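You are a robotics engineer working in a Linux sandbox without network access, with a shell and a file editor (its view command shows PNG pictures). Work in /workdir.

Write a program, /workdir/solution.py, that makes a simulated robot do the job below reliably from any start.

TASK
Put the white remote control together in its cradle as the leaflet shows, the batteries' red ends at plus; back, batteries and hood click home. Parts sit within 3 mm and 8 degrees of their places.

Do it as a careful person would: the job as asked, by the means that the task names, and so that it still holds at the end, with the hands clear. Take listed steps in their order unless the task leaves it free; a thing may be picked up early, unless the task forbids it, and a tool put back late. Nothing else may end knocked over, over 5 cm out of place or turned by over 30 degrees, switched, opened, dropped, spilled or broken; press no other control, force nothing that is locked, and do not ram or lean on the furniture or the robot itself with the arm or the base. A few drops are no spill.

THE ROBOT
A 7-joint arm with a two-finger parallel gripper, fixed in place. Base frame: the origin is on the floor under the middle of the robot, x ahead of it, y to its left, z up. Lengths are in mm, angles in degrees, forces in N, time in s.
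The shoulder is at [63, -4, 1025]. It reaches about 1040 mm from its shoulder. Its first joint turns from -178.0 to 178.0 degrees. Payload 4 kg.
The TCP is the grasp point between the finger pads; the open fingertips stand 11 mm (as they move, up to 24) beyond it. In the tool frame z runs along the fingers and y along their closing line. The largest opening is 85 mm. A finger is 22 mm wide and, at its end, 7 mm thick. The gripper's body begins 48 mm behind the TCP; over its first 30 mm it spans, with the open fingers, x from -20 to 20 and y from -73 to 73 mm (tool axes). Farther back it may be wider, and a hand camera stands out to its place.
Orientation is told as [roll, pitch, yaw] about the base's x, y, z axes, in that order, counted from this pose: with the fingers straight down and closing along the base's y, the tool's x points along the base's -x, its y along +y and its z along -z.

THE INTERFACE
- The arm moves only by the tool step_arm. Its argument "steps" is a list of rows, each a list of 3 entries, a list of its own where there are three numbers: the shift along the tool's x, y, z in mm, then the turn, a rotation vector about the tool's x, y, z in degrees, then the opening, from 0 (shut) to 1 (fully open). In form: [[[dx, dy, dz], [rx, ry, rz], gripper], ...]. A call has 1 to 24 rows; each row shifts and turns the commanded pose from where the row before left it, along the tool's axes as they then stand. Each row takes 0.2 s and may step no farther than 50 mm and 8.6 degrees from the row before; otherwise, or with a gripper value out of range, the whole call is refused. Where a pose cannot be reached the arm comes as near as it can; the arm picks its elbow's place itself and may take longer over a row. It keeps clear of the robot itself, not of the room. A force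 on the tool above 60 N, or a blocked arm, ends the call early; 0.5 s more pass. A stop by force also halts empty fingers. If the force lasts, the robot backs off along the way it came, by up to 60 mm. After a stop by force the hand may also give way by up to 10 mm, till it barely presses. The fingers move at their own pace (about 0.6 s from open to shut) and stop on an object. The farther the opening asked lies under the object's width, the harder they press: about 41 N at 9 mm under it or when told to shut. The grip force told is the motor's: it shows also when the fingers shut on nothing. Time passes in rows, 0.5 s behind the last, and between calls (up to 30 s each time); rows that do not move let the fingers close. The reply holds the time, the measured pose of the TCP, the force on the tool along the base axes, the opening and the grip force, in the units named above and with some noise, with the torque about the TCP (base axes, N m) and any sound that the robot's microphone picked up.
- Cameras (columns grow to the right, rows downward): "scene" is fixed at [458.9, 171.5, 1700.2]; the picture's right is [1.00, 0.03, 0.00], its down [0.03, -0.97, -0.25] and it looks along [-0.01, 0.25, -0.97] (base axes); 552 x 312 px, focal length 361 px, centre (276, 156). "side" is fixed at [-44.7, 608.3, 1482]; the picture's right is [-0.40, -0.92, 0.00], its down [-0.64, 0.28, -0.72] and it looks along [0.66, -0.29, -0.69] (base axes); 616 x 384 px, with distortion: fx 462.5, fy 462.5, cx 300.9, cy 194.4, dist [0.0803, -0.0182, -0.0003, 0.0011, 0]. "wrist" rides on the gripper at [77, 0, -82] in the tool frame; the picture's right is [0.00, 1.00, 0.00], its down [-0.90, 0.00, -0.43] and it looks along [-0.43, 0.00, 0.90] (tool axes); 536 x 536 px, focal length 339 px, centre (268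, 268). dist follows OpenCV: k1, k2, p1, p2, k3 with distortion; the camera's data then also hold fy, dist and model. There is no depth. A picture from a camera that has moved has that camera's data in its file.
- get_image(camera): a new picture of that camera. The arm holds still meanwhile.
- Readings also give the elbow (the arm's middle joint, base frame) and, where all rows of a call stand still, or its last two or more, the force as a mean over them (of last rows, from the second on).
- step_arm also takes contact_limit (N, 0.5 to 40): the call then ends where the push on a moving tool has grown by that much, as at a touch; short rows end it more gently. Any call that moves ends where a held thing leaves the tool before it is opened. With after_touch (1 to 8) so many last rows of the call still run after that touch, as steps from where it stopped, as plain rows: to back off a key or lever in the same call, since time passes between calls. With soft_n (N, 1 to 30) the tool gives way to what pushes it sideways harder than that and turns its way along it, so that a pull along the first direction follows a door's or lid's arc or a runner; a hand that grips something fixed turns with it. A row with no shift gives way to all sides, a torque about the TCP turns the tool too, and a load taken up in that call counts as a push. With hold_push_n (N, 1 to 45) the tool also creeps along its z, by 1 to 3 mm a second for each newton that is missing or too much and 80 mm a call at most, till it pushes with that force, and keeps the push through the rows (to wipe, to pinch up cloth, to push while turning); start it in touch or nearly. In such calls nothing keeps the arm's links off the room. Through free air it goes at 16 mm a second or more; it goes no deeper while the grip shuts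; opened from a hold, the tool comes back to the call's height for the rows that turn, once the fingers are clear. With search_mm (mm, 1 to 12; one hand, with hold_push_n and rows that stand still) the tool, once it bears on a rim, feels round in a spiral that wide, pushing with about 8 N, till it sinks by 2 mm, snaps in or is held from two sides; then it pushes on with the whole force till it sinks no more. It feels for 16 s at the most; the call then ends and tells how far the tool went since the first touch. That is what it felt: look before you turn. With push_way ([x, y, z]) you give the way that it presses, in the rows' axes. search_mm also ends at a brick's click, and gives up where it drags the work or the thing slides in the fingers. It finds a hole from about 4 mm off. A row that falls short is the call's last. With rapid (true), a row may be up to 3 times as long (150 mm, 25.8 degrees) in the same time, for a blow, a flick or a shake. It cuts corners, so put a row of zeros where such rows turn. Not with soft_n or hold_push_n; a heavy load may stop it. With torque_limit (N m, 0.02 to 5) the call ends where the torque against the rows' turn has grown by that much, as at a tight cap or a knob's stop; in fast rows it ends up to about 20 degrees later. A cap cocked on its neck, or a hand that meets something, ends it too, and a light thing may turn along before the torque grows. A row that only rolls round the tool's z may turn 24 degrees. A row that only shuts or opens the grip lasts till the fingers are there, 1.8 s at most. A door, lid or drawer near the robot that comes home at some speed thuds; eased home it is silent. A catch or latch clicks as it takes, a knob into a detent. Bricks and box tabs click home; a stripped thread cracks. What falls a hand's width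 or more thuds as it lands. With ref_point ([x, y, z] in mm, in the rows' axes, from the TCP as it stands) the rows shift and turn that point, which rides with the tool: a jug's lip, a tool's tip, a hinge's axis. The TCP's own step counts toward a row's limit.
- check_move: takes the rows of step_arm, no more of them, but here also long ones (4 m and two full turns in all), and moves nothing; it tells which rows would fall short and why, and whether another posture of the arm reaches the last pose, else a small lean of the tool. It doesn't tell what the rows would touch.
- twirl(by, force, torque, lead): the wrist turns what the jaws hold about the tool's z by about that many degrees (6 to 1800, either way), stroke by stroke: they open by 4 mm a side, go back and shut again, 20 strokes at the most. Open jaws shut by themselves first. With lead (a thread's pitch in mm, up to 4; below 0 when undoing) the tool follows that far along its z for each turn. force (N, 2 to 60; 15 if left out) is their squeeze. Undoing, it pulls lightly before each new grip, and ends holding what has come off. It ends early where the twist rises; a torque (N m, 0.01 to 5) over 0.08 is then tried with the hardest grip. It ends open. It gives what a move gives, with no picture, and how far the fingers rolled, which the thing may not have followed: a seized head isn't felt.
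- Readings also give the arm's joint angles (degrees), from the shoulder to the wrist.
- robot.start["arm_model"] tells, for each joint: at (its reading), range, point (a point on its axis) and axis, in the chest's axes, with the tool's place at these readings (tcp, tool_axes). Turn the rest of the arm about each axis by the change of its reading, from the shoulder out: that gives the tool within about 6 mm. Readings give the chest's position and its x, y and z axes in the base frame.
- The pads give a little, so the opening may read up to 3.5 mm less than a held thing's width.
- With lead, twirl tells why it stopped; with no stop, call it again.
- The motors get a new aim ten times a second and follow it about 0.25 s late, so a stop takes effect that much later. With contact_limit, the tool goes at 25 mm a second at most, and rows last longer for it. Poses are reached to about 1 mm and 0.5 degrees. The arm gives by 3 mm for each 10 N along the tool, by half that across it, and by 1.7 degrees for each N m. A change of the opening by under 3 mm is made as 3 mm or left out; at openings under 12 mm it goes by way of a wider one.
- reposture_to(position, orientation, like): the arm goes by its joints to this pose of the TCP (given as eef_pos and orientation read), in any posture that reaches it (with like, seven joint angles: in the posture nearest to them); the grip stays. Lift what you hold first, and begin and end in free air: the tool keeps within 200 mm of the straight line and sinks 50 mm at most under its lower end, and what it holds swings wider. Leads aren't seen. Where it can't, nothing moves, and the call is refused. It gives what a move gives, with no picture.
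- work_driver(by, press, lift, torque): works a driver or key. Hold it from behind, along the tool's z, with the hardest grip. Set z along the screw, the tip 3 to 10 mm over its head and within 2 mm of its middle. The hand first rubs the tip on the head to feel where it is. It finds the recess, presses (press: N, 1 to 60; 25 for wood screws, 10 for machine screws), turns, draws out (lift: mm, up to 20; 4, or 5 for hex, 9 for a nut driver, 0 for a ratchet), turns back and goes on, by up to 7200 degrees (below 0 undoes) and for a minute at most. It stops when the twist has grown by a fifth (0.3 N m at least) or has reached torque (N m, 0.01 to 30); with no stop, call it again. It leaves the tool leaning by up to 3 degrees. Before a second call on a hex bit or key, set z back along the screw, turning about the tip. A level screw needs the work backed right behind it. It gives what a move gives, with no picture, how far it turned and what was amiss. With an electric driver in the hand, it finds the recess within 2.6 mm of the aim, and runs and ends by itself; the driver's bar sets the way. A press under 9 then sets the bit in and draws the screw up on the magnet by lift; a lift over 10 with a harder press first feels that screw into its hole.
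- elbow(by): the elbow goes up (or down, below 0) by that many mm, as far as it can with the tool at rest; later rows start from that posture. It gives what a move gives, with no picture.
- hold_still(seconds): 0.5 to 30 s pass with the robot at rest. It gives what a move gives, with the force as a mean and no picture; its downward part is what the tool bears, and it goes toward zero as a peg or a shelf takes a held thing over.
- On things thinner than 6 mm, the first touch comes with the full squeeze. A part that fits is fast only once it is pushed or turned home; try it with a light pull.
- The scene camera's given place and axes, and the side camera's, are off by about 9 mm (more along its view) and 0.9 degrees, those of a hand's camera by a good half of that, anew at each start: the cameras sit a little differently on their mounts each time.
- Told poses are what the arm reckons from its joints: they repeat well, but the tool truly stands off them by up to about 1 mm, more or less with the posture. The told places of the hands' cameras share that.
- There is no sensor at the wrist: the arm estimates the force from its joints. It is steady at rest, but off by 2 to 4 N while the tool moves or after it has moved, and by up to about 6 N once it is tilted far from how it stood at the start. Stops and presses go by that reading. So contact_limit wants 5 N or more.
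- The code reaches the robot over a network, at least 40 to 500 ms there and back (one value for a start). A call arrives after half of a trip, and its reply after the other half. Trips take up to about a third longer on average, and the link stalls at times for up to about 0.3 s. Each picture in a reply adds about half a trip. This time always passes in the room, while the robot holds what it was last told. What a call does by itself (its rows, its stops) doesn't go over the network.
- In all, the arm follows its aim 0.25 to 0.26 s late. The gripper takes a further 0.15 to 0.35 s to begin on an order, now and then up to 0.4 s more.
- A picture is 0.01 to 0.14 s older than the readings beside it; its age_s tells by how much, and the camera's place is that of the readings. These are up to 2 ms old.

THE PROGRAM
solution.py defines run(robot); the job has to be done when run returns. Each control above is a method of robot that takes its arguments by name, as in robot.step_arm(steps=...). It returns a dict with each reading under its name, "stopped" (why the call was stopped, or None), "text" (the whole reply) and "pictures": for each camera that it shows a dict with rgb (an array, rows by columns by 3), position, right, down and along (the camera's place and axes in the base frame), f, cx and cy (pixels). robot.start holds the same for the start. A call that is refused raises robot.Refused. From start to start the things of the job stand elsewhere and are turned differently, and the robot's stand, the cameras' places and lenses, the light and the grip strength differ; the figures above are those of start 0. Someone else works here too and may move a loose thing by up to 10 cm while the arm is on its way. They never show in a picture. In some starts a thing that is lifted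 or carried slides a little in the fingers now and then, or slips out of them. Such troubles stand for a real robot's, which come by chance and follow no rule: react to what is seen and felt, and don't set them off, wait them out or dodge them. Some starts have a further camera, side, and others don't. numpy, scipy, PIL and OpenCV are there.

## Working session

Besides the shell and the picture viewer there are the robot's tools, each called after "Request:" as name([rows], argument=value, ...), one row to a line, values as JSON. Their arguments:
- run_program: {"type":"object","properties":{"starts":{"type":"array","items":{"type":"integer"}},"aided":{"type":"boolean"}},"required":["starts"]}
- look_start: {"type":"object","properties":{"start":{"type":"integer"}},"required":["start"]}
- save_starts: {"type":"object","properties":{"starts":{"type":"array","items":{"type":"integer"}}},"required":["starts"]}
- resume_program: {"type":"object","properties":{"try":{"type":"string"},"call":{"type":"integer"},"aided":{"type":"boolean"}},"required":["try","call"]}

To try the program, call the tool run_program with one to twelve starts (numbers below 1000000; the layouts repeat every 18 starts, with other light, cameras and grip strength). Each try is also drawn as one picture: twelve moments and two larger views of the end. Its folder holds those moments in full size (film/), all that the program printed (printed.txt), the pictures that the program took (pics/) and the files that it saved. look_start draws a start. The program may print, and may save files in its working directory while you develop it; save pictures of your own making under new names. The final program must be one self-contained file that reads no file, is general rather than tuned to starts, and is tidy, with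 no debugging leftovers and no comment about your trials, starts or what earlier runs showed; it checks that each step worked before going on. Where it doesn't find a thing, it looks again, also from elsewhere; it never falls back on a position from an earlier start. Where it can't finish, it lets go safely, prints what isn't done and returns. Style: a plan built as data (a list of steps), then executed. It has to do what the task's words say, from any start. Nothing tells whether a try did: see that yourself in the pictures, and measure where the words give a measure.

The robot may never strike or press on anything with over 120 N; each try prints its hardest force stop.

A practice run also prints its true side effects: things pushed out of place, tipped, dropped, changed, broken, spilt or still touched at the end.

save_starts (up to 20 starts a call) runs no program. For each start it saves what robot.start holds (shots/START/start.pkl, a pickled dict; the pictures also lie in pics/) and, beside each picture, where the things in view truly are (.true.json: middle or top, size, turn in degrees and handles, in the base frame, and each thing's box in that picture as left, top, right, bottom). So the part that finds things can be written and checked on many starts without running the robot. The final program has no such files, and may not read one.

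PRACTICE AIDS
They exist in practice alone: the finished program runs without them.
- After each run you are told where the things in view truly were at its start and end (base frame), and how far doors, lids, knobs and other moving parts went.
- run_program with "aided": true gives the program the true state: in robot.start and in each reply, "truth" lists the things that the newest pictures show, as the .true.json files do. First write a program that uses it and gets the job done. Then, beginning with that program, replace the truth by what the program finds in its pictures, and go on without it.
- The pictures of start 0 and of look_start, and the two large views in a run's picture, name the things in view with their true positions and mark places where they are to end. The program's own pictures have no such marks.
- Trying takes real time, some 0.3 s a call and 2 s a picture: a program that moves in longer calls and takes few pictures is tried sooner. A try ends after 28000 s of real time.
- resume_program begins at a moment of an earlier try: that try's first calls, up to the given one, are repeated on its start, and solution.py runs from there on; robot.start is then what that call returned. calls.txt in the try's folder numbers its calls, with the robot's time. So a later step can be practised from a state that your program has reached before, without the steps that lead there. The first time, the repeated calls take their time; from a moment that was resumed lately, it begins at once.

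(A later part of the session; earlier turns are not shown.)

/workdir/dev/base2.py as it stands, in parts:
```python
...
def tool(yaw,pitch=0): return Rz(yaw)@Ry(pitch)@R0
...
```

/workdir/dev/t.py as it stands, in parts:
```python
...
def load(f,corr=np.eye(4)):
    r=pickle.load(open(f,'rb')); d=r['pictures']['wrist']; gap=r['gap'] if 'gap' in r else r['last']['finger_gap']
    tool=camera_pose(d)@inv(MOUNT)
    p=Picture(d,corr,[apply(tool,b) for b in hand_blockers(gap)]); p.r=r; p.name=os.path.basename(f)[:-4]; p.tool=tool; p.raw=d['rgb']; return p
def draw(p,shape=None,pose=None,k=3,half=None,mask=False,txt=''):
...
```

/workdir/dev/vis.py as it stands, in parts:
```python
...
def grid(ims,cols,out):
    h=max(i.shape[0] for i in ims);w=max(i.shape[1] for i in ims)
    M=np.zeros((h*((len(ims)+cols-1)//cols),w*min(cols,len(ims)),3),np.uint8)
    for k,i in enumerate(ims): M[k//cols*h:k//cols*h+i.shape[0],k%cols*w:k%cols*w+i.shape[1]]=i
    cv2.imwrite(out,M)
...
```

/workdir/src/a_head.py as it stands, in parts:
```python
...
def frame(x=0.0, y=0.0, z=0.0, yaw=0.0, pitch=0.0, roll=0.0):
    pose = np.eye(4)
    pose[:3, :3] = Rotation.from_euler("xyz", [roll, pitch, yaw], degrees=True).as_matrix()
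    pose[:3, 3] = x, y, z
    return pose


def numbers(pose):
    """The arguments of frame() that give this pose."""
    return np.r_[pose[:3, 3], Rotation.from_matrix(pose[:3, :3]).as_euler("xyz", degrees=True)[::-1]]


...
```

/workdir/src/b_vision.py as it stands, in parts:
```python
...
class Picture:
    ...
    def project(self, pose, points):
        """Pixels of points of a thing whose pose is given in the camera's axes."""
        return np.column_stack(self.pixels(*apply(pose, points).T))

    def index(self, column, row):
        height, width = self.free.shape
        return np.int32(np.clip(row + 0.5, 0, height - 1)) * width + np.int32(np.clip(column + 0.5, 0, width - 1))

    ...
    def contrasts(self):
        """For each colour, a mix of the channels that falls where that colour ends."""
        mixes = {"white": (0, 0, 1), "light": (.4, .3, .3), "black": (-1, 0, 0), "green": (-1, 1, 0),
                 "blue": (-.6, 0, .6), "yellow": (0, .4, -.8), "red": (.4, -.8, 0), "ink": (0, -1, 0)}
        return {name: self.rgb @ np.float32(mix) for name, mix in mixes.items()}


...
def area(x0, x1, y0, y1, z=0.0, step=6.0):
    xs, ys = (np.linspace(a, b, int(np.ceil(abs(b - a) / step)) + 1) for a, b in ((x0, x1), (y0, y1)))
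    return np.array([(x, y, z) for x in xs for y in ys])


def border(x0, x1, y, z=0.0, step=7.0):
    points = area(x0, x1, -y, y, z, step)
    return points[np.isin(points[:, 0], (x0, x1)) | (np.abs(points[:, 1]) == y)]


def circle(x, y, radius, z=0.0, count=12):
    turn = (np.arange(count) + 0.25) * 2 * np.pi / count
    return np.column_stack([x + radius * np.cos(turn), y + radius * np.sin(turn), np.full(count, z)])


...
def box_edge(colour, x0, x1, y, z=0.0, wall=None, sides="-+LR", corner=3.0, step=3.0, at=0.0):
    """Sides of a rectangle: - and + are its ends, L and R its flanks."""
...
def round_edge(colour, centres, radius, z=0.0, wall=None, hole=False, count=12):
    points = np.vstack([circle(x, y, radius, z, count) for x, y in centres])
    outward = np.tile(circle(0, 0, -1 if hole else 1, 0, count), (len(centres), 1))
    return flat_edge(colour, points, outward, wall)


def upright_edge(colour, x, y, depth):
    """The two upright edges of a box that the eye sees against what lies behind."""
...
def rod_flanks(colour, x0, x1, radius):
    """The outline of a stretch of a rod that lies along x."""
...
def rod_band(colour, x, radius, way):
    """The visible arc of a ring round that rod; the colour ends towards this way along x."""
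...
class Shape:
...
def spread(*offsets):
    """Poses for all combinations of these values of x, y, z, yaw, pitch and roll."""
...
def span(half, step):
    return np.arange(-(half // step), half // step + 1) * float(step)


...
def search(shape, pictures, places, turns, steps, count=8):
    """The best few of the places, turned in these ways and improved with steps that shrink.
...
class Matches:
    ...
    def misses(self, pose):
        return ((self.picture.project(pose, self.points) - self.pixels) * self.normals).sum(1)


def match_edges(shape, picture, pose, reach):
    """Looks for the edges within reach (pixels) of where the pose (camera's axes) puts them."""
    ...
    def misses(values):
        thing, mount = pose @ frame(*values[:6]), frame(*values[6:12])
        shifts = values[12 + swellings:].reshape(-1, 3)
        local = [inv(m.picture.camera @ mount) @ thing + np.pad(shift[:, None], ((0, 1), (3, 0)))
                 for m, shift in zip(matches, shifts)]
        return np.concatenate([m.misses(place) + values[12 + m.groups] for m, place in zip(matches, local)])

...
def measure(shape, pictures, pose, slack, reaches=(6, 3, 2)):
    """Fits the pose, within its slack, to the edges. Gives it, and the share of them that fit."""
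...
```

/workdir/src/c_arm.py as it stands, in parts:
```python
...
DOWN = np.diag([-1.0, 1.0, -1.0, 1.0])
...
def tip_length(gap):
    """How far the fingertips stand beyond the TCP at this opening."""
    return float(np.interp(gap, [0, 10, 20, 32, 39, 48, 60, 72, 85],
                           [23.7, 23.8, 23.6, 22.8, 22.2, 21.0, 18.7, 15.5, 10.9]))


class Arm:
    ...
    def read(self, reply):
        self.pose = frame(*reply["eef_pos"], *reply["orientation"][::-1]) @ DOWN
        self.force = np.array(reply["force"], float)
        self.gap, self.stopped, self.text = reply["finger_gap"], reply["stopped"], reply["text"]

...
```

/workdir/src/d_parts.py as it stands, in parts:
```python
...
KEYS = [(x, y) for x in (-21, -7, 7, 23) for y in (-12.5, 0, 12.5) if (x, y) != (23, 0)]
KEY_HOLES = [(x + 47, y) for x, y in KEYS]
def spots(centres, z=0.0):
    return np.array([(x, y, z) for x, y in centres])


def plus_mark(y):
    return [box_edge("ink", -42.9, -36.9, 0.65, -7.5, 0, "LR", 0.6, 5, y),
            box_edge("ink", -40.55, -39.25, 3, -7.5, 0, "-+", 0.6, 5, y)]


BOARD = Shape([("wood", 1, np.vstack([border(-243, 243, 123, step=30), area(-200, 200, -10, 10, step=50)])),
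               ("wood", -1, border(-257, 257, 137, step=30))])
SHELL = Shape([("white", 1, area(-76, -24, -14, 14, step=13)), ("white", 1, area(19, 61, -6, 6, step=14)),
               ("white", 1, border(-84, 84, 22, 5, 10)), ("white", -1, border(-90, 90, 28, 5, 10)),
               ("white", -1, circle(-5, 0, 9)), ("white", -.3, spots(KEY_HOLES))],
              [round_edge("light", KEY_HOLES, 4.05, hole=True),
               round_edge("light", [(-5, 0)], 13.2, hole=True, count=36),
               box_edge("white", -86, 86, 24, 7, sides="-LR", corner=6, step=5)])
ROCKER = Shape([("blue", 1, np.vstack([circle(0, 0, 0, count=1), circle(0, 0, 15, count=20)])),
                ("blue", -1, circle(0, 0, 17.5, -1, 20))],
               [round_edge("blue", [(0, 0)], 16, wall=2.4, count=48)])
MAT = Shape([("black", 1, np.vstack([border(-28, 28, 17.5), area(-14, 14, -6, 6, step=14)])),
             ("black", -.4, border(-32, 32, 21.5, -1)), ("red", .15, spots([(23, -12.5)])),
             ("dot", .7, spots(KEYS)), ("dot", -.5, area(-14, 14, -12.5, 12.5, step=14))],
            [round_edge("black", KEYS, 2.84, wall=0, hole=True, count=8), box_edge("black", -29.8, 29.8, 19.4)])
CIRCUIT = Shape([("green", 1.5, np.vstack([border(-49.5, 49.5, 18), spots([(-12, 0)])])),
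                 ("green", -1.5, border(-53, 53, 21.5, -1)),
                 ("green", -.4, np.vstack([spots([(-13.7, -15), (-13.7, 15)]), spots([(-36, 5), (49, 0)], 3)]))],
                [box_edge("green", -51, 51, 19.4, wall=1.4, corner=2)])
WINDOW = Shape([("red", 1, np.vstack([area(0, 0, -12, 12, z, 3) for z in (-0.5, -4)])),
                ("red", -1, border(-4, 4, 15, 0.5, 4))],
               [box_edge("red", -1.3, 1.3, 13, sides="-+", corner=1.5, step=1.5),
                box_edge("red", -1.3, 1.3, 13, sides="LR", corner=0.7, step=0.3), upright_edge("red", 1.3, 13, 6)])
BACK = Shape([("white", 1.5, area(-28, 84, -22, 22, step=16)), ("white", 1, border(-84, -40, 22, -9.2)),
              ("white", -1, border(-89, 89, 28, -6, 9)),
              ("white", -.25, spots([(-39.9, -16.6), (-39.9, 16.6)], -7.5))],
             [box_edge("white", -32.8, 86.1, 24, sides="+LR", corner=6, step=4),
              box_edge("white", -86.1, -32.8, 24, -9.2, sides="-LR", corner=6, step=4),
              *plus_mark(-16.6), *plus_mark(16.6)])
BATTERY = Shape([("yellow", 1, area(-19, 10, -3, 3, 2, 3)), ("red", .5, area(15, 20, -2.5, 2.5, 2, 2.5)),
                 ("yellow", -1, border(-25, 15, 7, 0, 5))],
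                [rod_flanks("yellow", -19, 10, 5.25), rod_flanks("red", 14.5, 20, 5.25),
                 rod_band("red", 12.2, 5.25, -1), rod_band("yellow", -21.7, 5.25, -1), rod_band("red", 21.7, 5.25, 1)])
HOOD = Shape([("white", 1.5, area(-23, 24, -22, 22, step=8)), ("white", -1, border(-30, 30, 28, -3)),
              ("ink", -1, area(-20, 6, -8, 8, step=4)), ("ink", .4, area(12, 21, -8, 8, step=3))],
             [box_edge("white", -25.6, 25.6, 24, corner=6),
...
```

View /tmp/m.png

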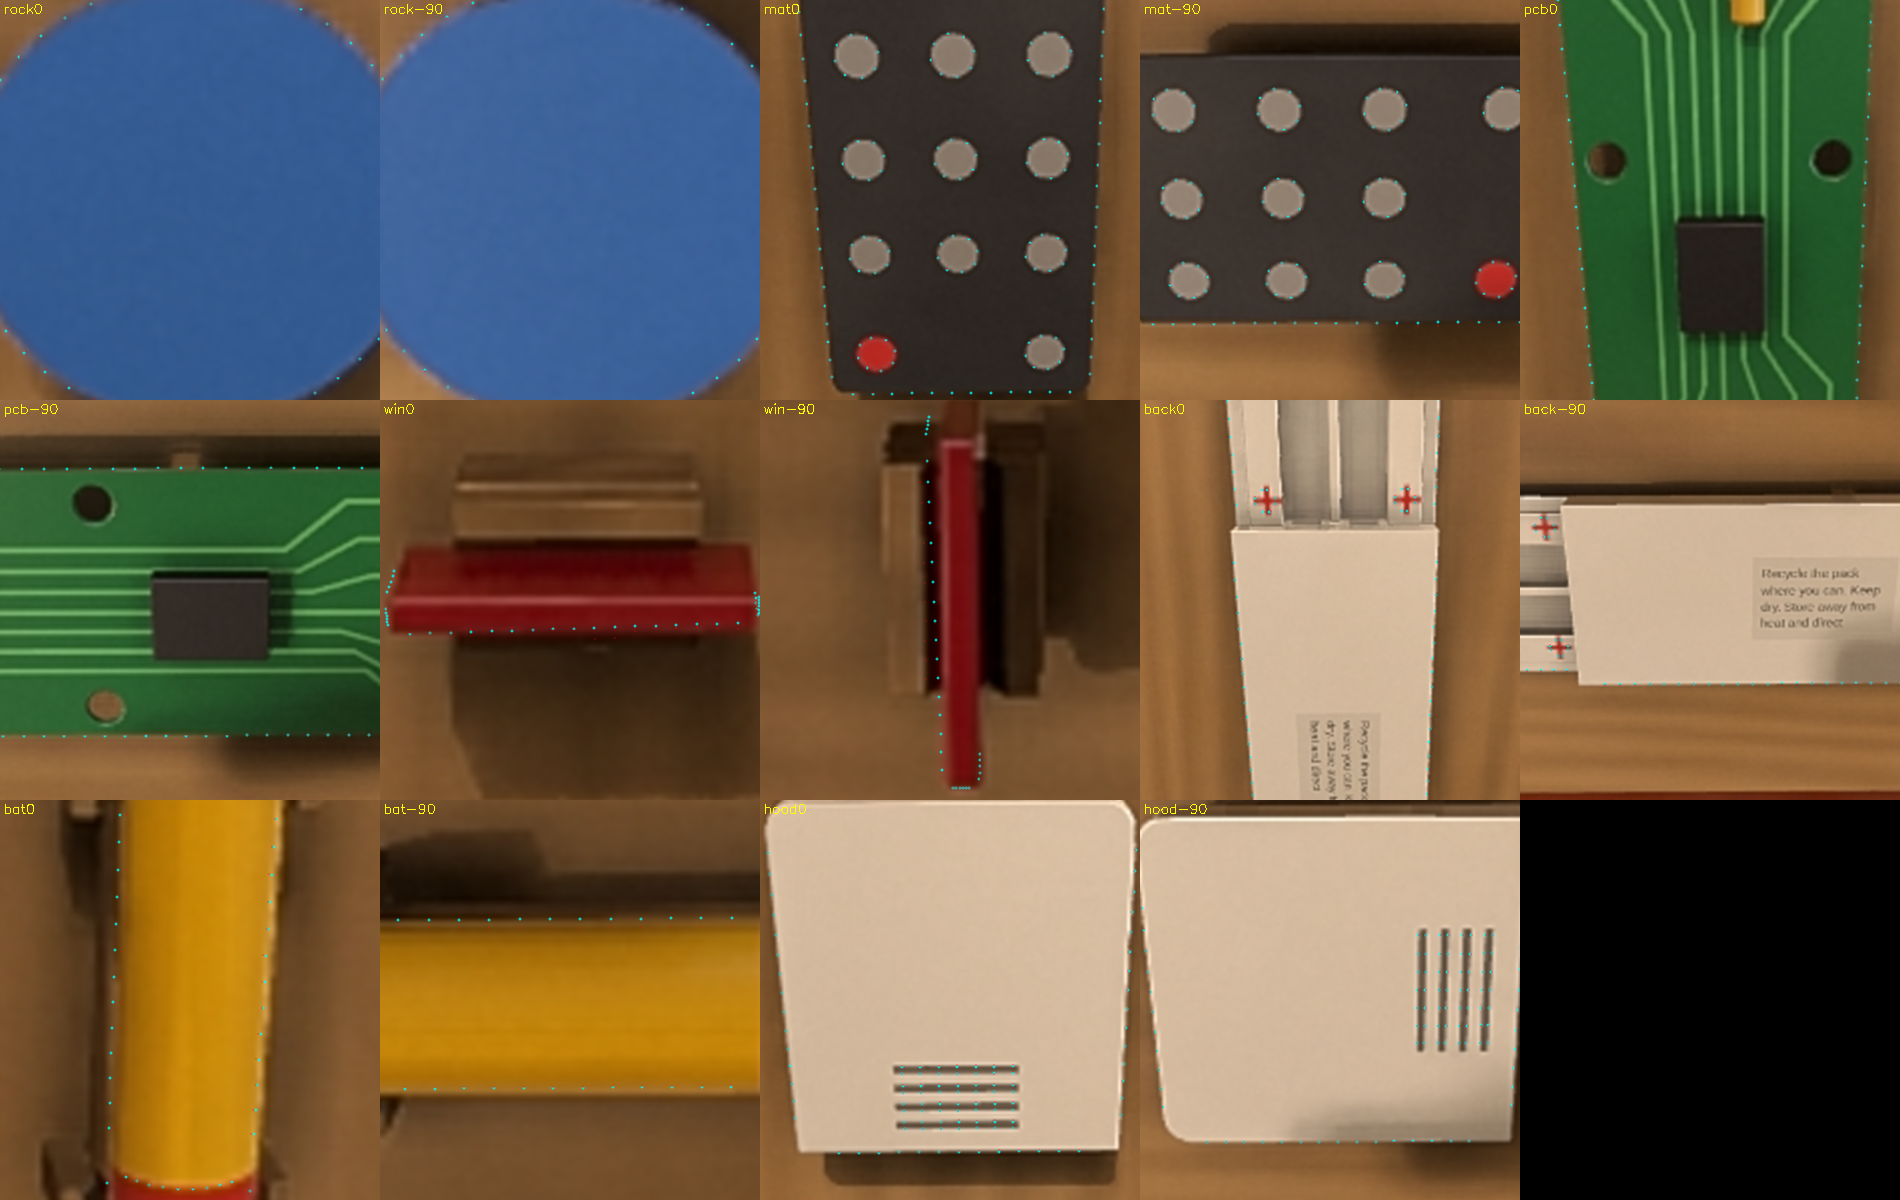

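```bash
cd /workdir && python3 - <<'E'
s=open('src/b_vision.py').read()
s=s.replace('"green": (-1, 1, 0)','"green": (-.5, 1, -.5)').replace('"red": (.4, -.8, 0)','"red": (.6, -.87, 0)')
open('src/b_vision.py','w').write(s)
E
cat > /tmp/a.py <<'E'
exec(open('/workdir/dev/t.py').read())
C=pickle.load(open('/workdir/dev/cal13.pkl','rb'))
PARTS=dict(rock=(ROCKER,-210,-105,14.35),mat=(MAT,-125,-105,14.4),pcb=(CIRCUIT,-185,5,13.4),win=(WINDOW,140,5,20),back=(BACK,125,-100,20.1),bat=(BATTERY,205,30,11.2),hood=(HOOD,-30,-105,14.25))
for k,(shape,u,vv,z) in PARTS.items():
    if len(sys.argv)>1 and k not in sys.argv: continue
    acc={}
    for i,(sh,corr) in C.items():
        if i==16: continue
        N=sh@frame(u,vv,z-13.6)
        for y in (0,-90):
            p=load(f'/workdir/runs/013_start{i}/{k}{y}.pkl',corr); L=inv(p.camera)@N
            for g,e in enumerate(shape.edges):
                col,P,A,O=e(inv(L)[:3,3])
                if not len(P): continue
                m=match_edges(Shape([],[e]),p,L,3); r=-m.misses(L)
                for q,rr,n in zip(m.points,r,m.normals):
                    j=norm(P-q,axis=1).argmin(); sc=((p.project(L,[q+O[j]*.1])-p.project(L,[q]))@n)[0]*10
                    acc.setdefault((g,y,tuple(int(x) for x in np.round(O[j]*.7)[:2])),[]).append(rr/sc)
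    print(k,' '.join(f'{a}:{np.median(b):.2f}±{np.median(abs(b-np.median(b))):.2f}' for a,b in sorted(acc.items()) if len(b)>12).replace(', ',','))
E
python3 /tmp/a.py
cat > /tmp/b.py <<'E'
exec(open('/workdir/dev/t.py').read())
C=pickle.load(open('/workdir/dev/cal13.pkl','rb')); sh,corr=C[2]
def rect(p,T,x0,x1,y0,y1,k=10):
    U,V=np.meshgrid(x0+(np.arange((x1-x0)*k)+.5)/k,y1-(np.arange((y1-y0)*k)+.5)/k)
    px=p.project(inv(p.camera)@T,np.stack([U.ravel(),V.ravel(),0*U.ravel()],1)).reshape(*U.shape,2).astype(np.float32)
    im=cv2.remap(np.ascontiguousarray(p.raw[:,:,::-1]),px[...,0],px[...,1],cv2.INTER_CUBIC)
    for u in range(int(np.ceil(x0/5))*5,x1,5):
        for v in range(int(np.ceil(y0/5))*5,y1,5): cv2.circle(im,(int((u-x0)*k),int((y1-v)*k)),1,(255,255,0),-1)
        if u%10==0: cv2.putText(im,str(u),(int((u-x0)*k),12),0,.4,(0,255,255),1)
    for v in range(int(np.ceil(y0/10))*10,y1,10): cv2.putText(im,str(v),(0,int((y1-v)*k)),0,.4,(0,255,255),1)
    return im
d='/workdir/runs/013_start2/'; B=sh@frame(z=-13.6)
ims=[rect(load(d+f'bat{y}.pkl',corr),B@frame(205,30,16.45),-30,30,-12,12) for y in(0,-90)]
ims=[np.vstack(ims)]+[rect(load(d+f'back{y}.pkl',corr),B@frame(125,-100,20.1-7.5),-90,-28,-26,26) for y in(0,-90)]
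ims+=[rect(load(d+f'pcb0.pkl',corr),B@frame(-185,5,13.4),-55,55,-22,22,5)]+[rect(load(d+f'{y}.pkl',corr),sh@frame(z=7),50,92,-26,26) for y in('c5','c2')]
grid(ims,3,'/tmp/m.png')
E
python3 /tmp/b.py
```

```text
rock (0,-90,(-1,0)):-0.06±0.16 (0,-90,(0,-1)):0.02±0.18 (0,-90,(0,1)):-0.18±0.16 (0,-90,(1,0)):-0.00±0.20 (0,0,(-1,0)):-0.04±0.18 (0,0,(0,-1)):-0.00±0.17 (0,0,(0,1)):-0.09±0.16 (0,0,(1,0)):-0.08±0.17
mat (0,-90,(-1,0)):-0.05±0.13 (0,-90,(0,-1)):0.10±0.10 (0,-90,(0,1)):-0.14±0.11 (0,-90,(1,0)):0.02±0.16 (0,0,(-1,0)):-0.06±0.09 (0,0,(0,-1)):-0.01±0.15 (0,0,(0,1)):-0.06±0.14 (0,0,(1,0)):-0.02±0.14 (1,-90,(-1,0)):0.02±0.11 (1,-90,(0,-1)):0.03±0.15 (1,-90,(1,0)):0.49±0.34 (1,0,(0,-1)):0.02±0.13 (1,0,(0,1)):-0.09±0.18 (1,0,(1,0)):0.57±0.43
pcb (0,-90,(-1,0)):0.04±0.20 (0,-90,(0,-1)):0.02±0.15 (0,-90,(0,1)):-0.08±0.18 (0,-90,(1,0)):0.26±0.12 (0,0,(-1,0)):0.46±0.08 (0,0,(0,-1)):-0.04±0.19 (0,0,(0,1)):-0.03±0.22 (0,0,(1,0)):0.05±0.15
win (0,-90,(-1,0)):-0.36±0.12 (0,-90,(1,0)):-0.08±0.12 (0,0,(1,0)):-0.19±0.09 (1,-90,(0,-1)):-0.50±0.16 (1,0,(0,-1)):-0.22±0.05 (1,0,(0,1)):-0.32±0.06 (2,-90,(-1,0)):-0.01±0.18 (2,-90,(1,0)):-0.06±0.11 (2,0,(0,-1)):0.06±0.13 (2,0,(0,1)):-0.23±0.13
back (0,-90,(0,-1)):-0.05±0.17 (0,-90,(1,0)):0.04±0.05 (0,0,(0,-1)):0.13±0.14 (0,0,(0,1)):0.13±0.10 (0,0,(1,0)):0.30±0.22 (1,-90,(-1,0)):0.04±0.15 (1,-90,(0,-1)):0.20±0.18 (1,0,(-1,0)):-0.05±0.15 (1,0,(0,-1)):0.22±0.16 (1,0,(0,1)):0.22±0.14 (2,-90,(0,-1)):-0.28±0.08 (2,-90,(0,1)):0.40±0.21 (2,0,(0,-1)):-0.46±0.12 (2,0,(0,1)):0.51±0.10 (3,-90,(-1,0)):0.16±0.11 (3,-90,(1,0)):0.08±0.08 (3,0,(-1,0)):-0.15±0.19 (3,0,(1,0)):0.30±0.16 (4,-90,(0,-1)):-0.43±0.07 (4,-90,(0,1)):0.34±0.23 (4,0,(0,-1)):-0.44±0.11 (4,0,(0,1)):0.49±0.10 (5,-90,(-1,0)):0.14±0.07 (5,-90,(1,0)):0.05±0.10 (5,0,(-1,0)):-0.19±0.21 (5,0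,(1,0)):0.28±0.20
bat (0,-90,(0,-1)):-0.59±0.08 (0,-90,(0,1)):-0.22±0.11 (0,0,(0,-1)):-0.27±0.11 (0,0,(0,1)):-0.56±0.08 (1,-90,(0,-1)):-0.36±0.14 (1,-90,(0,1)):-0.10±0.16 (1,0,(0,-1)):-0.19±0.13 (1,0,(0,1)):-0.26±0.10 (2,-90,(-1,0)):0.93±0.10 (2,0,(-1,0)):1.11±0.17 (3,-90,(-1,0)):-0.95±0.11 (3,0,(-1,0)):-0.59±0.18 (4,-90,(1,0)):-1.08±0.06 (4,0,(1,0)):-1.40±0.09
hood (0,-90,(-1,0)):0.07±0.11 (0,-90,(0,-1)):-0.09±0.22 (0,-90,(1,0)):0.12±0.09 (0,0,(0,-1)):-0.07±0.06 (0,0,(0,1)):0.02±0.09 (0,0,(1,0)):0.10±0.09 (1,-90,(-1,0)):-0.02±0.08 (1,-90,(1,0)):0.01±0.10 (1,0,(-1,0)):0.06±0.15 (1,0,(1,0)):0.07±0.07 (2,-90,(-1,0)):-0.03±0.08 (2,-90,(1,0)):0.01±0.07 (2,0,(-1,0)):0.08±0.10 (2,0,(1,0)):0.05±0.06 (3,-90,(-1,0)):-0.02±0.09 (3,-90,(1,0)):0.01±0.09 (3,0,(-1,0)):0.06±0.11 (3,0,(1,0)):0.08±0.07 (4,-90,(-1,0)):-0.02±0.07 (4,-90,(1,0)):0.02±0.07 (4,0,(-1,0)):0.11±0.11 (4,0,(1,0)):0.03±0.02
```

View /tmp/m.png

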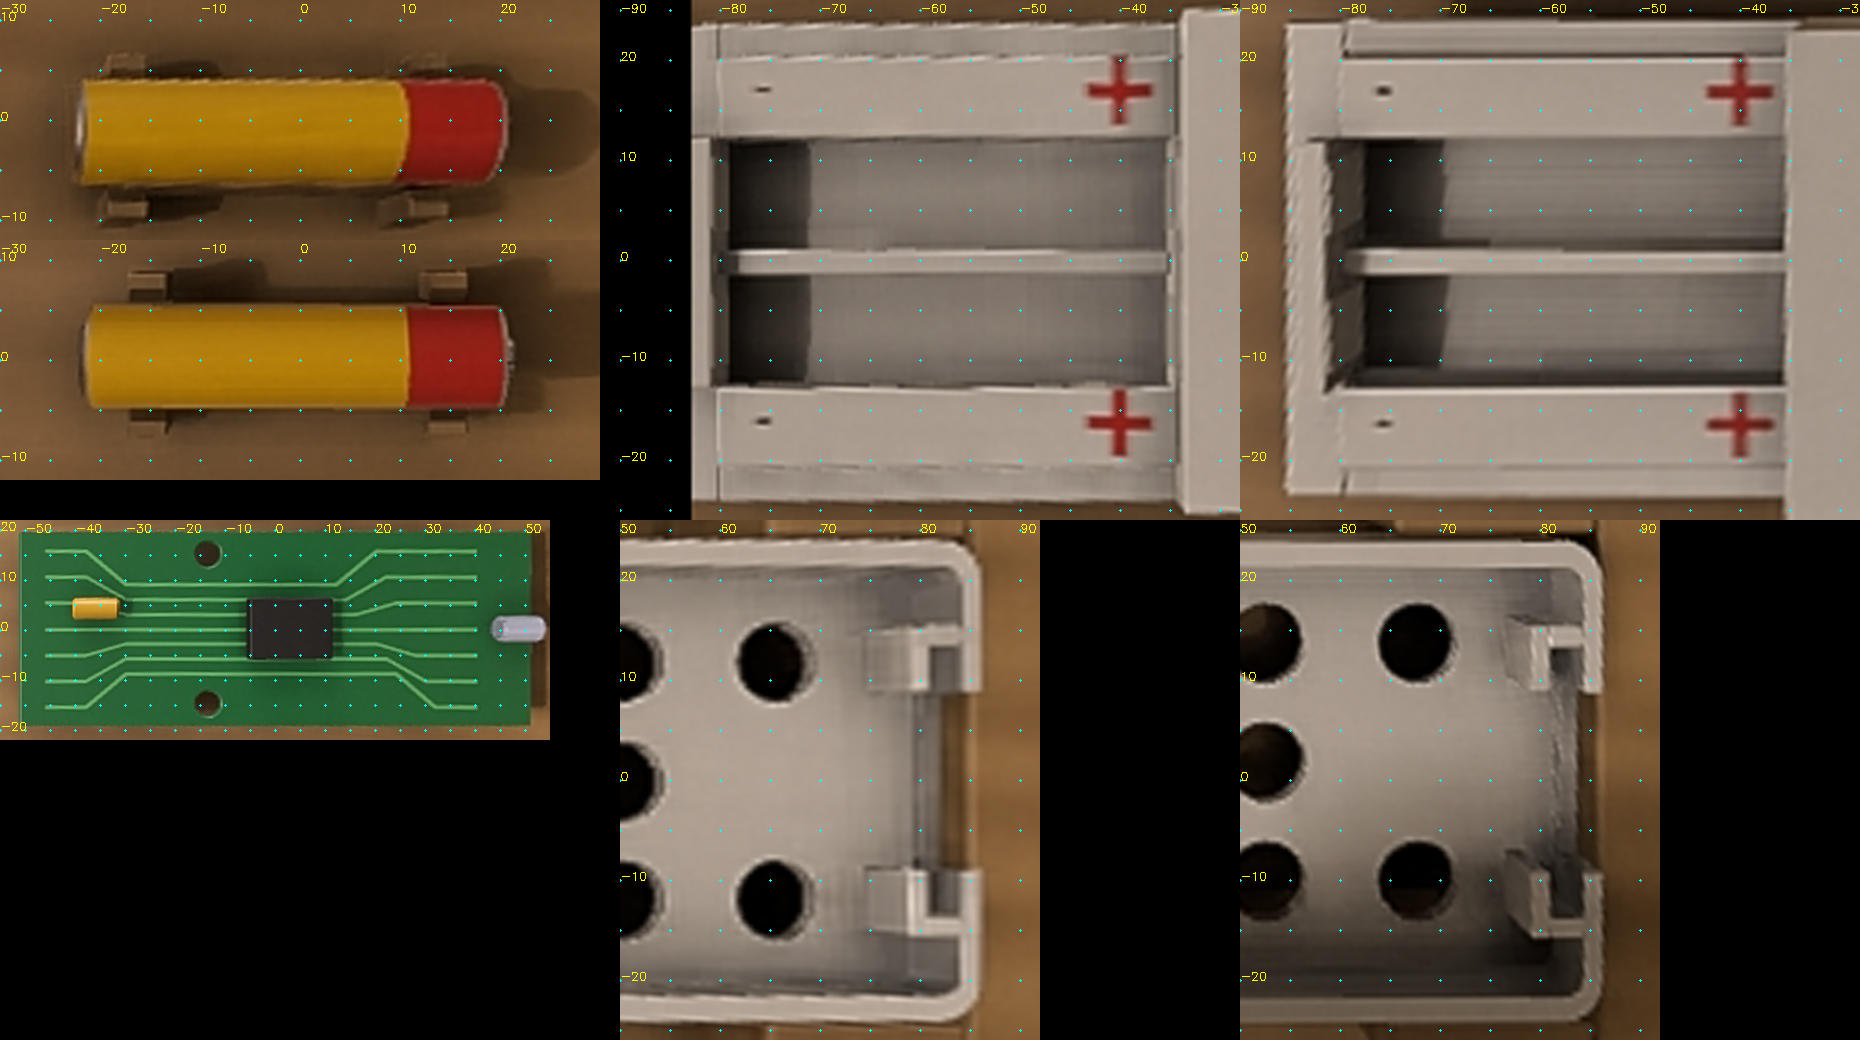

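```bash
cd /workdir && python3 - <<'E'
s=open('src/d_parts.py').read()
a=s.index('def plus_mark')
s=s[:a]+'''def plus_mark(y):
    return [box_edge("ink", -43, -36.9, 0.68, -7.5, 0, "LR", 0.7, 5, y),
            box_edge("ink", -40.65, -39.25, 3, -7.5, 0, "-+", 0.7, 5, y)]


BOARD = Shape([("wood", 1, np.vstack([border(-243, 243, 123, step=30), area(-200, 200, -10, 10, step=50)])),
               ("wood", -1, border(-257, 257, 137, step=30))])
SHELL = Shape([("white", 1, area(-76, -24, -14, 14, step=13)), ("white", 1, area(19, 61, -6, 6, step=14)),
               ("white", 1, border(-84, 84, 22, 5, 10)), ("white", -1, border(-90, 90, 28, 5, 10)),
               ("white", -1, circle(-5, 0, 9)), ("white", -.3, spots(KEY_HOLES))],
              [round_edge("light", KEY_HOLES, 4.05, hole=True),
               round_edge("light", [(-5, 0)], 13.2, hole=True, count=36),
               box_edge("white", -86, 86, 24, 7, sides="-LR", corner=6, step=5)])
ROCKER = Shape([("blue", 1, np.vstack([circle(0, 0, 0, count=1), circle(0, 0, 14.5, count=20)])),
                ("blue", -1, circle(0, 0, 18, -1, 20))],
               [round_edge("blue", [(0, 0)], 15.95, wall=2.4, count=48)])
MAT = Shape([("black", 1, np.vstack([border(-28, 28, 17.5), area(-14, 14, -6, 6, step=14)])),
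             ("black", -.4, border(-32, 32, 21.5, -1)), ("red", .15, spots([(23, -12.5)])),
             ("dot", .7, spots(KEYS)), ("dot", -.5, area(-14, 14, -12.5, 12.5, step=14))],
            [round_edge("black", KEYS, 2.82, wall=0, hole=True, count=8)])
CIRCUIT = Shape([("green", 1.5, np.vstack([border(-49, 49, 17.5), spots([(-12, 0)])])),
                 ("green", -1.5, border(-54, 54, 22, -1)),
                 ("green", -.4, np.vstack([spots([(-13.7, -15), (-13.7, 15)]), spots([(-36, 5), (49, 0)], 3)]))],
                [box_edge("green", -51.2, 51.1, 19.4, wall=1.4, corner=2),
                 round_edge("green", [(-13.7, -15), (-13.7, 15)], 2.65, wall=1.4, hole=True)])
WINDOW = Shape([("red", 1, np.vstack([area(0, 0, -11, 11, z, 3) for z in (-0.5, -3)])),
                ("red", -2, border(-6, 6, 15.5, 0, 4))],
               [box_edge("red", -1.15, 1.15, 12.8, sides="-+", corner=1.5, step=1.5),
                box_edge("red", -1.15, 1.15, 12.8, sides="LR", corner=0.6, step=0.3),
                upright_edge("red", 1.15, 12.8, 6)])
BACK = Shape([("white", 2, area(-28, 84, -22, 22, step=16)), ("white", 1, border(-84, -40, 22, -9.2)),
              ("white", -2, border(-90, 90, 29, -6, 9)),
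              ("white", -.25, spots([(-40, -16.2), (-40, 17)], -7.5))],
             [box_edge("white", -32.8, 86.2, 24.1, sides="+LR", corner=6, step=4),
              box_edge("white", -86.1, -32.8, 24.2, -9.2, sides="-LR", corner=6, step=4),
              *plus_mark(-16.15), *plus_mark(17.05)])
BATTERY = Shape([("yellow", 1, area(-19, 9, -3, 3, 2, 3)), ("red", .5, area(13.5, 18.5, -2.5, 2.5, 2, 2.5)),
                 ("yellow", -2, border(-25, 14, 7.5, 0, 5))],
                [rod_flanks("yellow", -19, 9, 4.85), rod_flanks("red", 13, 19, 5),
                 rod_band("red", 11.2, 5.25, -1), rod_band("yellow", -20.9, 5.25, -1), rod_band("red", 20.5, 5.25, 1)])
HOOD = Shape([("white", 3, area(-23, 24, -22, 22, step=8)), ("white", -3, border(-31, 31, 29, -3)),
              ("ink", -1, area(-20, 6, -8, 8, step=4)), ("ink", .3, area(12, 21, -8, 8, step=3))],
             [box_edge("white", -25.65, 25.7, 24, corner=6),
              *(box_edge("ink", x - 0.57, x + 0.57, 9.5, wall=0, sides="-+", corner=1.5)
                for x in (12.05, 15.05, 18.05, 21.05))])

'''
open('src/d_parts.py','w').write(s)
E
sed -i 's/WINDOW,140,5,20/WINDOW,140,5,19.6/' /tmp/a.py; python3 /tmp/a.py pcb win bat
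cat > /tmp/b.py <<'E'
exec(open('/workdir/dev/t.py').read())
corr=frame(.68,1.82,11.09,.45,-.03,.03); sh=frame(413.66,385.36,780,-45)@frame(-.63,.46,8.1)
ims=[]
def held(f,shape,G,k):
    p=load('/workdir/runs/'+f+'.pkl',corr); N=p.tool@G
    c=N@spread(span(8,2),0,span(6,2),0,span(12,4)) if abs(G[0,0])>.5 else N@spread(0,span(8,2),span(6,2),0,0,span(12,4))
    st=(1.5,0,1.5,0,3) if abs(G[0,0])>.5 else (0,1.5,1.5,0,0,3)
    r=search(shape,[p],c,[np.eye(4)],st,1); sc,T=r[0] if r else (0,N)
    T1,q1=measure(shape,[p],T,(2,2,2,1 if shape is not ROCKER else 0,3,3)); T2,q2=measure(shape,[p],N,(2,2,2,1 if shape is not ROCKER else 0,3,3))
    print(p.name,round(sc,2),numbers(inv(N)@T),round(q1,2),numbers(inv(N)@T1),'direct',round(q2,2),numbers(inv(N)@T2)); ims.append(draw(p,shape,T2,k,(190,200),True))
def G(yaw,tipdepth,gap,u=0): return inv(frame(u,0,-tipdepth+tip_length(gap),yaw)@DOWN)
held('011_start4/rocker_held',ROCKER,G(-90,3,32),3)
for n in('held','over'): held('011_start4/mat_'+n,MAT,G(0,3.7,39),2); held('011_start4/circuit_'+n,CIRCUIT,G(0,3.4,39),1); held('011_start4/window_'+n,WINDOW,G(-90,3.6,2.4),5); held('011_start4/back_'+n,BACK,G(0,7.1,48,10),1); held('012_start4/battery1_'+n,BATTERY,G(0,4,10),3); held('012_start4/hood_'+n,HOOD,G(0,5.8,48),2)
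def done(f,shape,x,y,z,k):
    p=load('/workdir/runs/'+f+'.pkl',corr); T,q=measure(shape,[p],sh@frame(x,y,z-13.6),(2,2,2,1 if shape is not ROCKER else 0,.3,.3)); print(p.name,round(q,2),numbers(inv(sh)@T)+[0,0,13.6,0,0,0]); ims.append(draw(p,shape,T,k,(190,200),True))
done('011_start4/rocker_done',ROCKER,-5,0,16,3); done('011_start4/mat_done',ROCKER,-5,0,16,3); done('011_start4/mat_done',MAT,47,0,16,2); done('011_start4/circuit_done',CIRCUIT,25.7,0,18,1); done('011_start4/window_done',CIRCUIT,25.7,0,18,1); done('011_start4/window_done',WINDOW,82.2,0,25.3,5)
done('011_start4/back_done',BACK,0,0,32,1);done('012_start4/battery21_done',BACK,0,0,31,1); done('012_start4/battery1_done',BATTERY,-57.7,-6.7,28.5,3); done('012_start4/battery21_done',BATTERY,-57.7,-6.7,23.5,3); done('012_start4/battery21_done',BATTERY,-57.7,6.7,23.5,3); done('012_start4/hood_done',HOOD,-60.4,0,31,2);done('012_start4/hood_done',BACK,0,0,31,1)
grid(ims,5,'/tmp/m.png')
E
python3 /tmp/b.py
```

```text
pcb (0,-90,(-1,0)):-0.16±0.20 (0,-90,(0,-1)):0.02±0.15 (0,-90,(0,1)):-0.08±0.18 (0,-90,(1,0)):0.19±0.13 (0,0,(-1,0)):0.27±0.07 (0,0,(0,-1)):-0.04±0.19 (0,0,(0,1)):-0.04±0.22 (0,0,(1,0)):-0.07±0.17 (1,-90,(-1,0)):-0.06±0.17 (1,-90,(0,-1)):0.23±0.17 (1,-90,(0,1)):-0.10±0.15 (1,-90,(1,0)):0.25±0.16 (1,0,(-1,0)):0.11±0.13 (1,0,(0,-1)):0.20±0.18 (1,0,(0,1)):0.11±0.21 (1,0,(1,0)):0.24±0.11
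win (0,-90,(-1,0)):-0.23±0.11 (0,-90,(1,0)):0.05±0.13 (0,0,(1,0)):0.07±0.07 (1,-90,(0,-1)):-0.17±0.12 (1,0,(0,-1)):0.02±0.04 (1,0,(0,1)):-0.05±0.10 (2,-90,(-1,0)):0.15±0.18 (2,-90,(1,0)):0.07±0.15 (2,0,(0,-1)):0.28±0.13 (2,0,(0,1)):0.01±0.13
bat (0,-90,(0,-1)):-0.18±0.10 (0,-90,(0,1)):0.15±0.14 (0,0,(0,-1)):0.13±0.12 (0,0,(0,1)):-0.17±0.08 (1,-90,(0,-1)):-0.04±0.08 (1,-90,(0,1)):0.16±0.16 (1,0,(0,-1)):0.08±0.13 (1,0,(0,1)):0.03±0.14 (2,-90,(-1,0)):-0.07±0.12 (2,0,(-1,0)):0.12±0.17 (3,-90,(-1,0)):-0.17±0.11 (3,0,(-1,0)):0.19±0.17 (4,-90,(1,0)):0.01±0.10 (4,0,(1,0)):-0.22±0.11
rocker_held 1.0 [  0.    -3.89  -5.49   0.     0.   -10.8 ] 1.0 [-0.54 -1.45 -1.19  0.04 -0.21 -2.4 ] direct 1.0 [-0.53 -0.51  0.16  0.   -0.21 -1.31]
mat_held 0.94 [-1.33  0.    1.09  0.   -1.35  0.  ] 1.0 [-0.37 -0.45  1.38  0.19  0.15 -0.42] direct 1.0 [-0.36 -0.45  1.36  0.19  0.15 -0.43]
circuit_held 0.98 [-1.62  0.    3.13  0.    1.5   0.  ] 0.97 [-0.46 -0.4   1.25  0.24  0.16  0.07] direct 0.97 [-0.44 -0.41  1.19  0.24  0.15  0.15]
window_held 0.36 [  0.     5.85 -10.61  -0.     0.    -2.7 ] 0.43 [ -0.22   5.86 -10.36  -0.61  -0.02  -2.64] direct 0.33 [-0.   -0.51  0.47 -0.   -0.02 -0.23]
back_held 0.71 [ 0.05  0.   -0.75  0.   -4.   -0.  ] 0.58 [ 0.75  0.24 -2.65 -0.61 -2.34  0.93] direct 0.99 [ 0.11 -0.4   1.26  0.07  0.08 -0.14]
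battery1_held 0.64 [-1.5   0.    3.17  0.   -9.05 -0.  ] 0.84 [-1.03 -0.41  1.71  0.18 -0.31 -0.  ] direct 0.84 [-0.71 -0.42  1.32  0.24 -0.5   0.05]
hood_held 0.98 [ 4.24  0.   -4.21  0.   -4.   -0.  ] 0.97 [ 3.18  0.65 -2.44 -0.12 -1.64  0.03] direct 1.0 [ 0.09 -0.35  1.14  0.32  0.16  0.46]
mat_over 0.87 [-3.16 -0.    3.35  0.   -3.25 -0.  ] 1.0 [-0.37 -0.44  1.37  0.16  0.14 -0.44] direct 1.0 [-0.33 -0.44  1.31  0.17  0.11 -0.44]
circuit_over 0.99 [-1.92  0.    2.75 -0.    0.   -0.  ] 0.97 [-0.32 -0.44  1.08  0.2   0.13  0.04] direct 0.97 [-0.3  -0.44  1.06  0.19  0.13  0.03]
window_over 0.19 [ 0.   10.24 -9.67  0.    0.   -0.6 ] 0.16 [ 0.43 10.23 -9.66  0.05  0.   -0.61] direct 0.5 [-1.03 -0.53  0.49 -0.21 -0.02 -0.25]
back_over 0.71 [ 0.04  0.   -0.6  -0.   -4.    0.  ] 0.55 [ 0.42  0.4  -1.05 -0.95 -4.29 -0.94] direct 0.98 [ 0.1  -0.41  1.3   0.06  0.08 -0.13]
battery1_over 0.63 [-2. -0.  4. -0. -8.  0.] 0.81 [-2.08 -0.41  3.05  0.26  0.54 -0.05] direct 0.84 [-1.16 -0.44  1.96  0.31 -0.22  0.  ]
hood_over 0.36 [ -3.22   0.    -2.27  -0.   -13.4    0.  ] 0.6 [-2.75 -0.22  0.08 -0.62 -2.89 -0.2 ] direct 0.95 [ 0.31 -0.32  1.    0.47  0.39  0.76]
rocker_done 1.0 [-4.69 -0.75 15.19 -0.   -0.05  0.24]
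mat_done 1.0 [-4.3   0.26 16.26 -0.   -0.04  0.03]
mat_done 1.0 [47.42 -0.36 16.54 -0.19 -0.03 -0.01]
circuit_done 0.92 [25.67 -0.2  17.4  -0.14  0.16  0.03]
window_done 0.91 [24.64 -0.54 17.96 -0.23 -0.13  0.07]
window_done 0.92 [82.43 -0.2  25.72  0.02  0.07 -0.  ]
back_done 1.0 [ 0.52  0.5  32.28 -0.08 -0.02  0.02]
battery21_done 0.97 [ 0.38 -0.24 31.11  0.02  0.11 -0.  ]
battery1_done 0.88 [-58.92  -7.01  30.18   0.18  -0.04  -0.  ]
battery21_done 0.72 [-59.68  -6.53  27.32  -0.58  -0.01  -0.  ]
battery21_done 0.77 [-59.68   6.5   27.28  -0.4    0.01  -0.  ]
hood_done 1.0 [-61.24   0.09  32.23   0.08   0.23  -0.05]
hood_done 0.67 [-2.53  0.2  33.48 -0.17  0.53  0.24]
```

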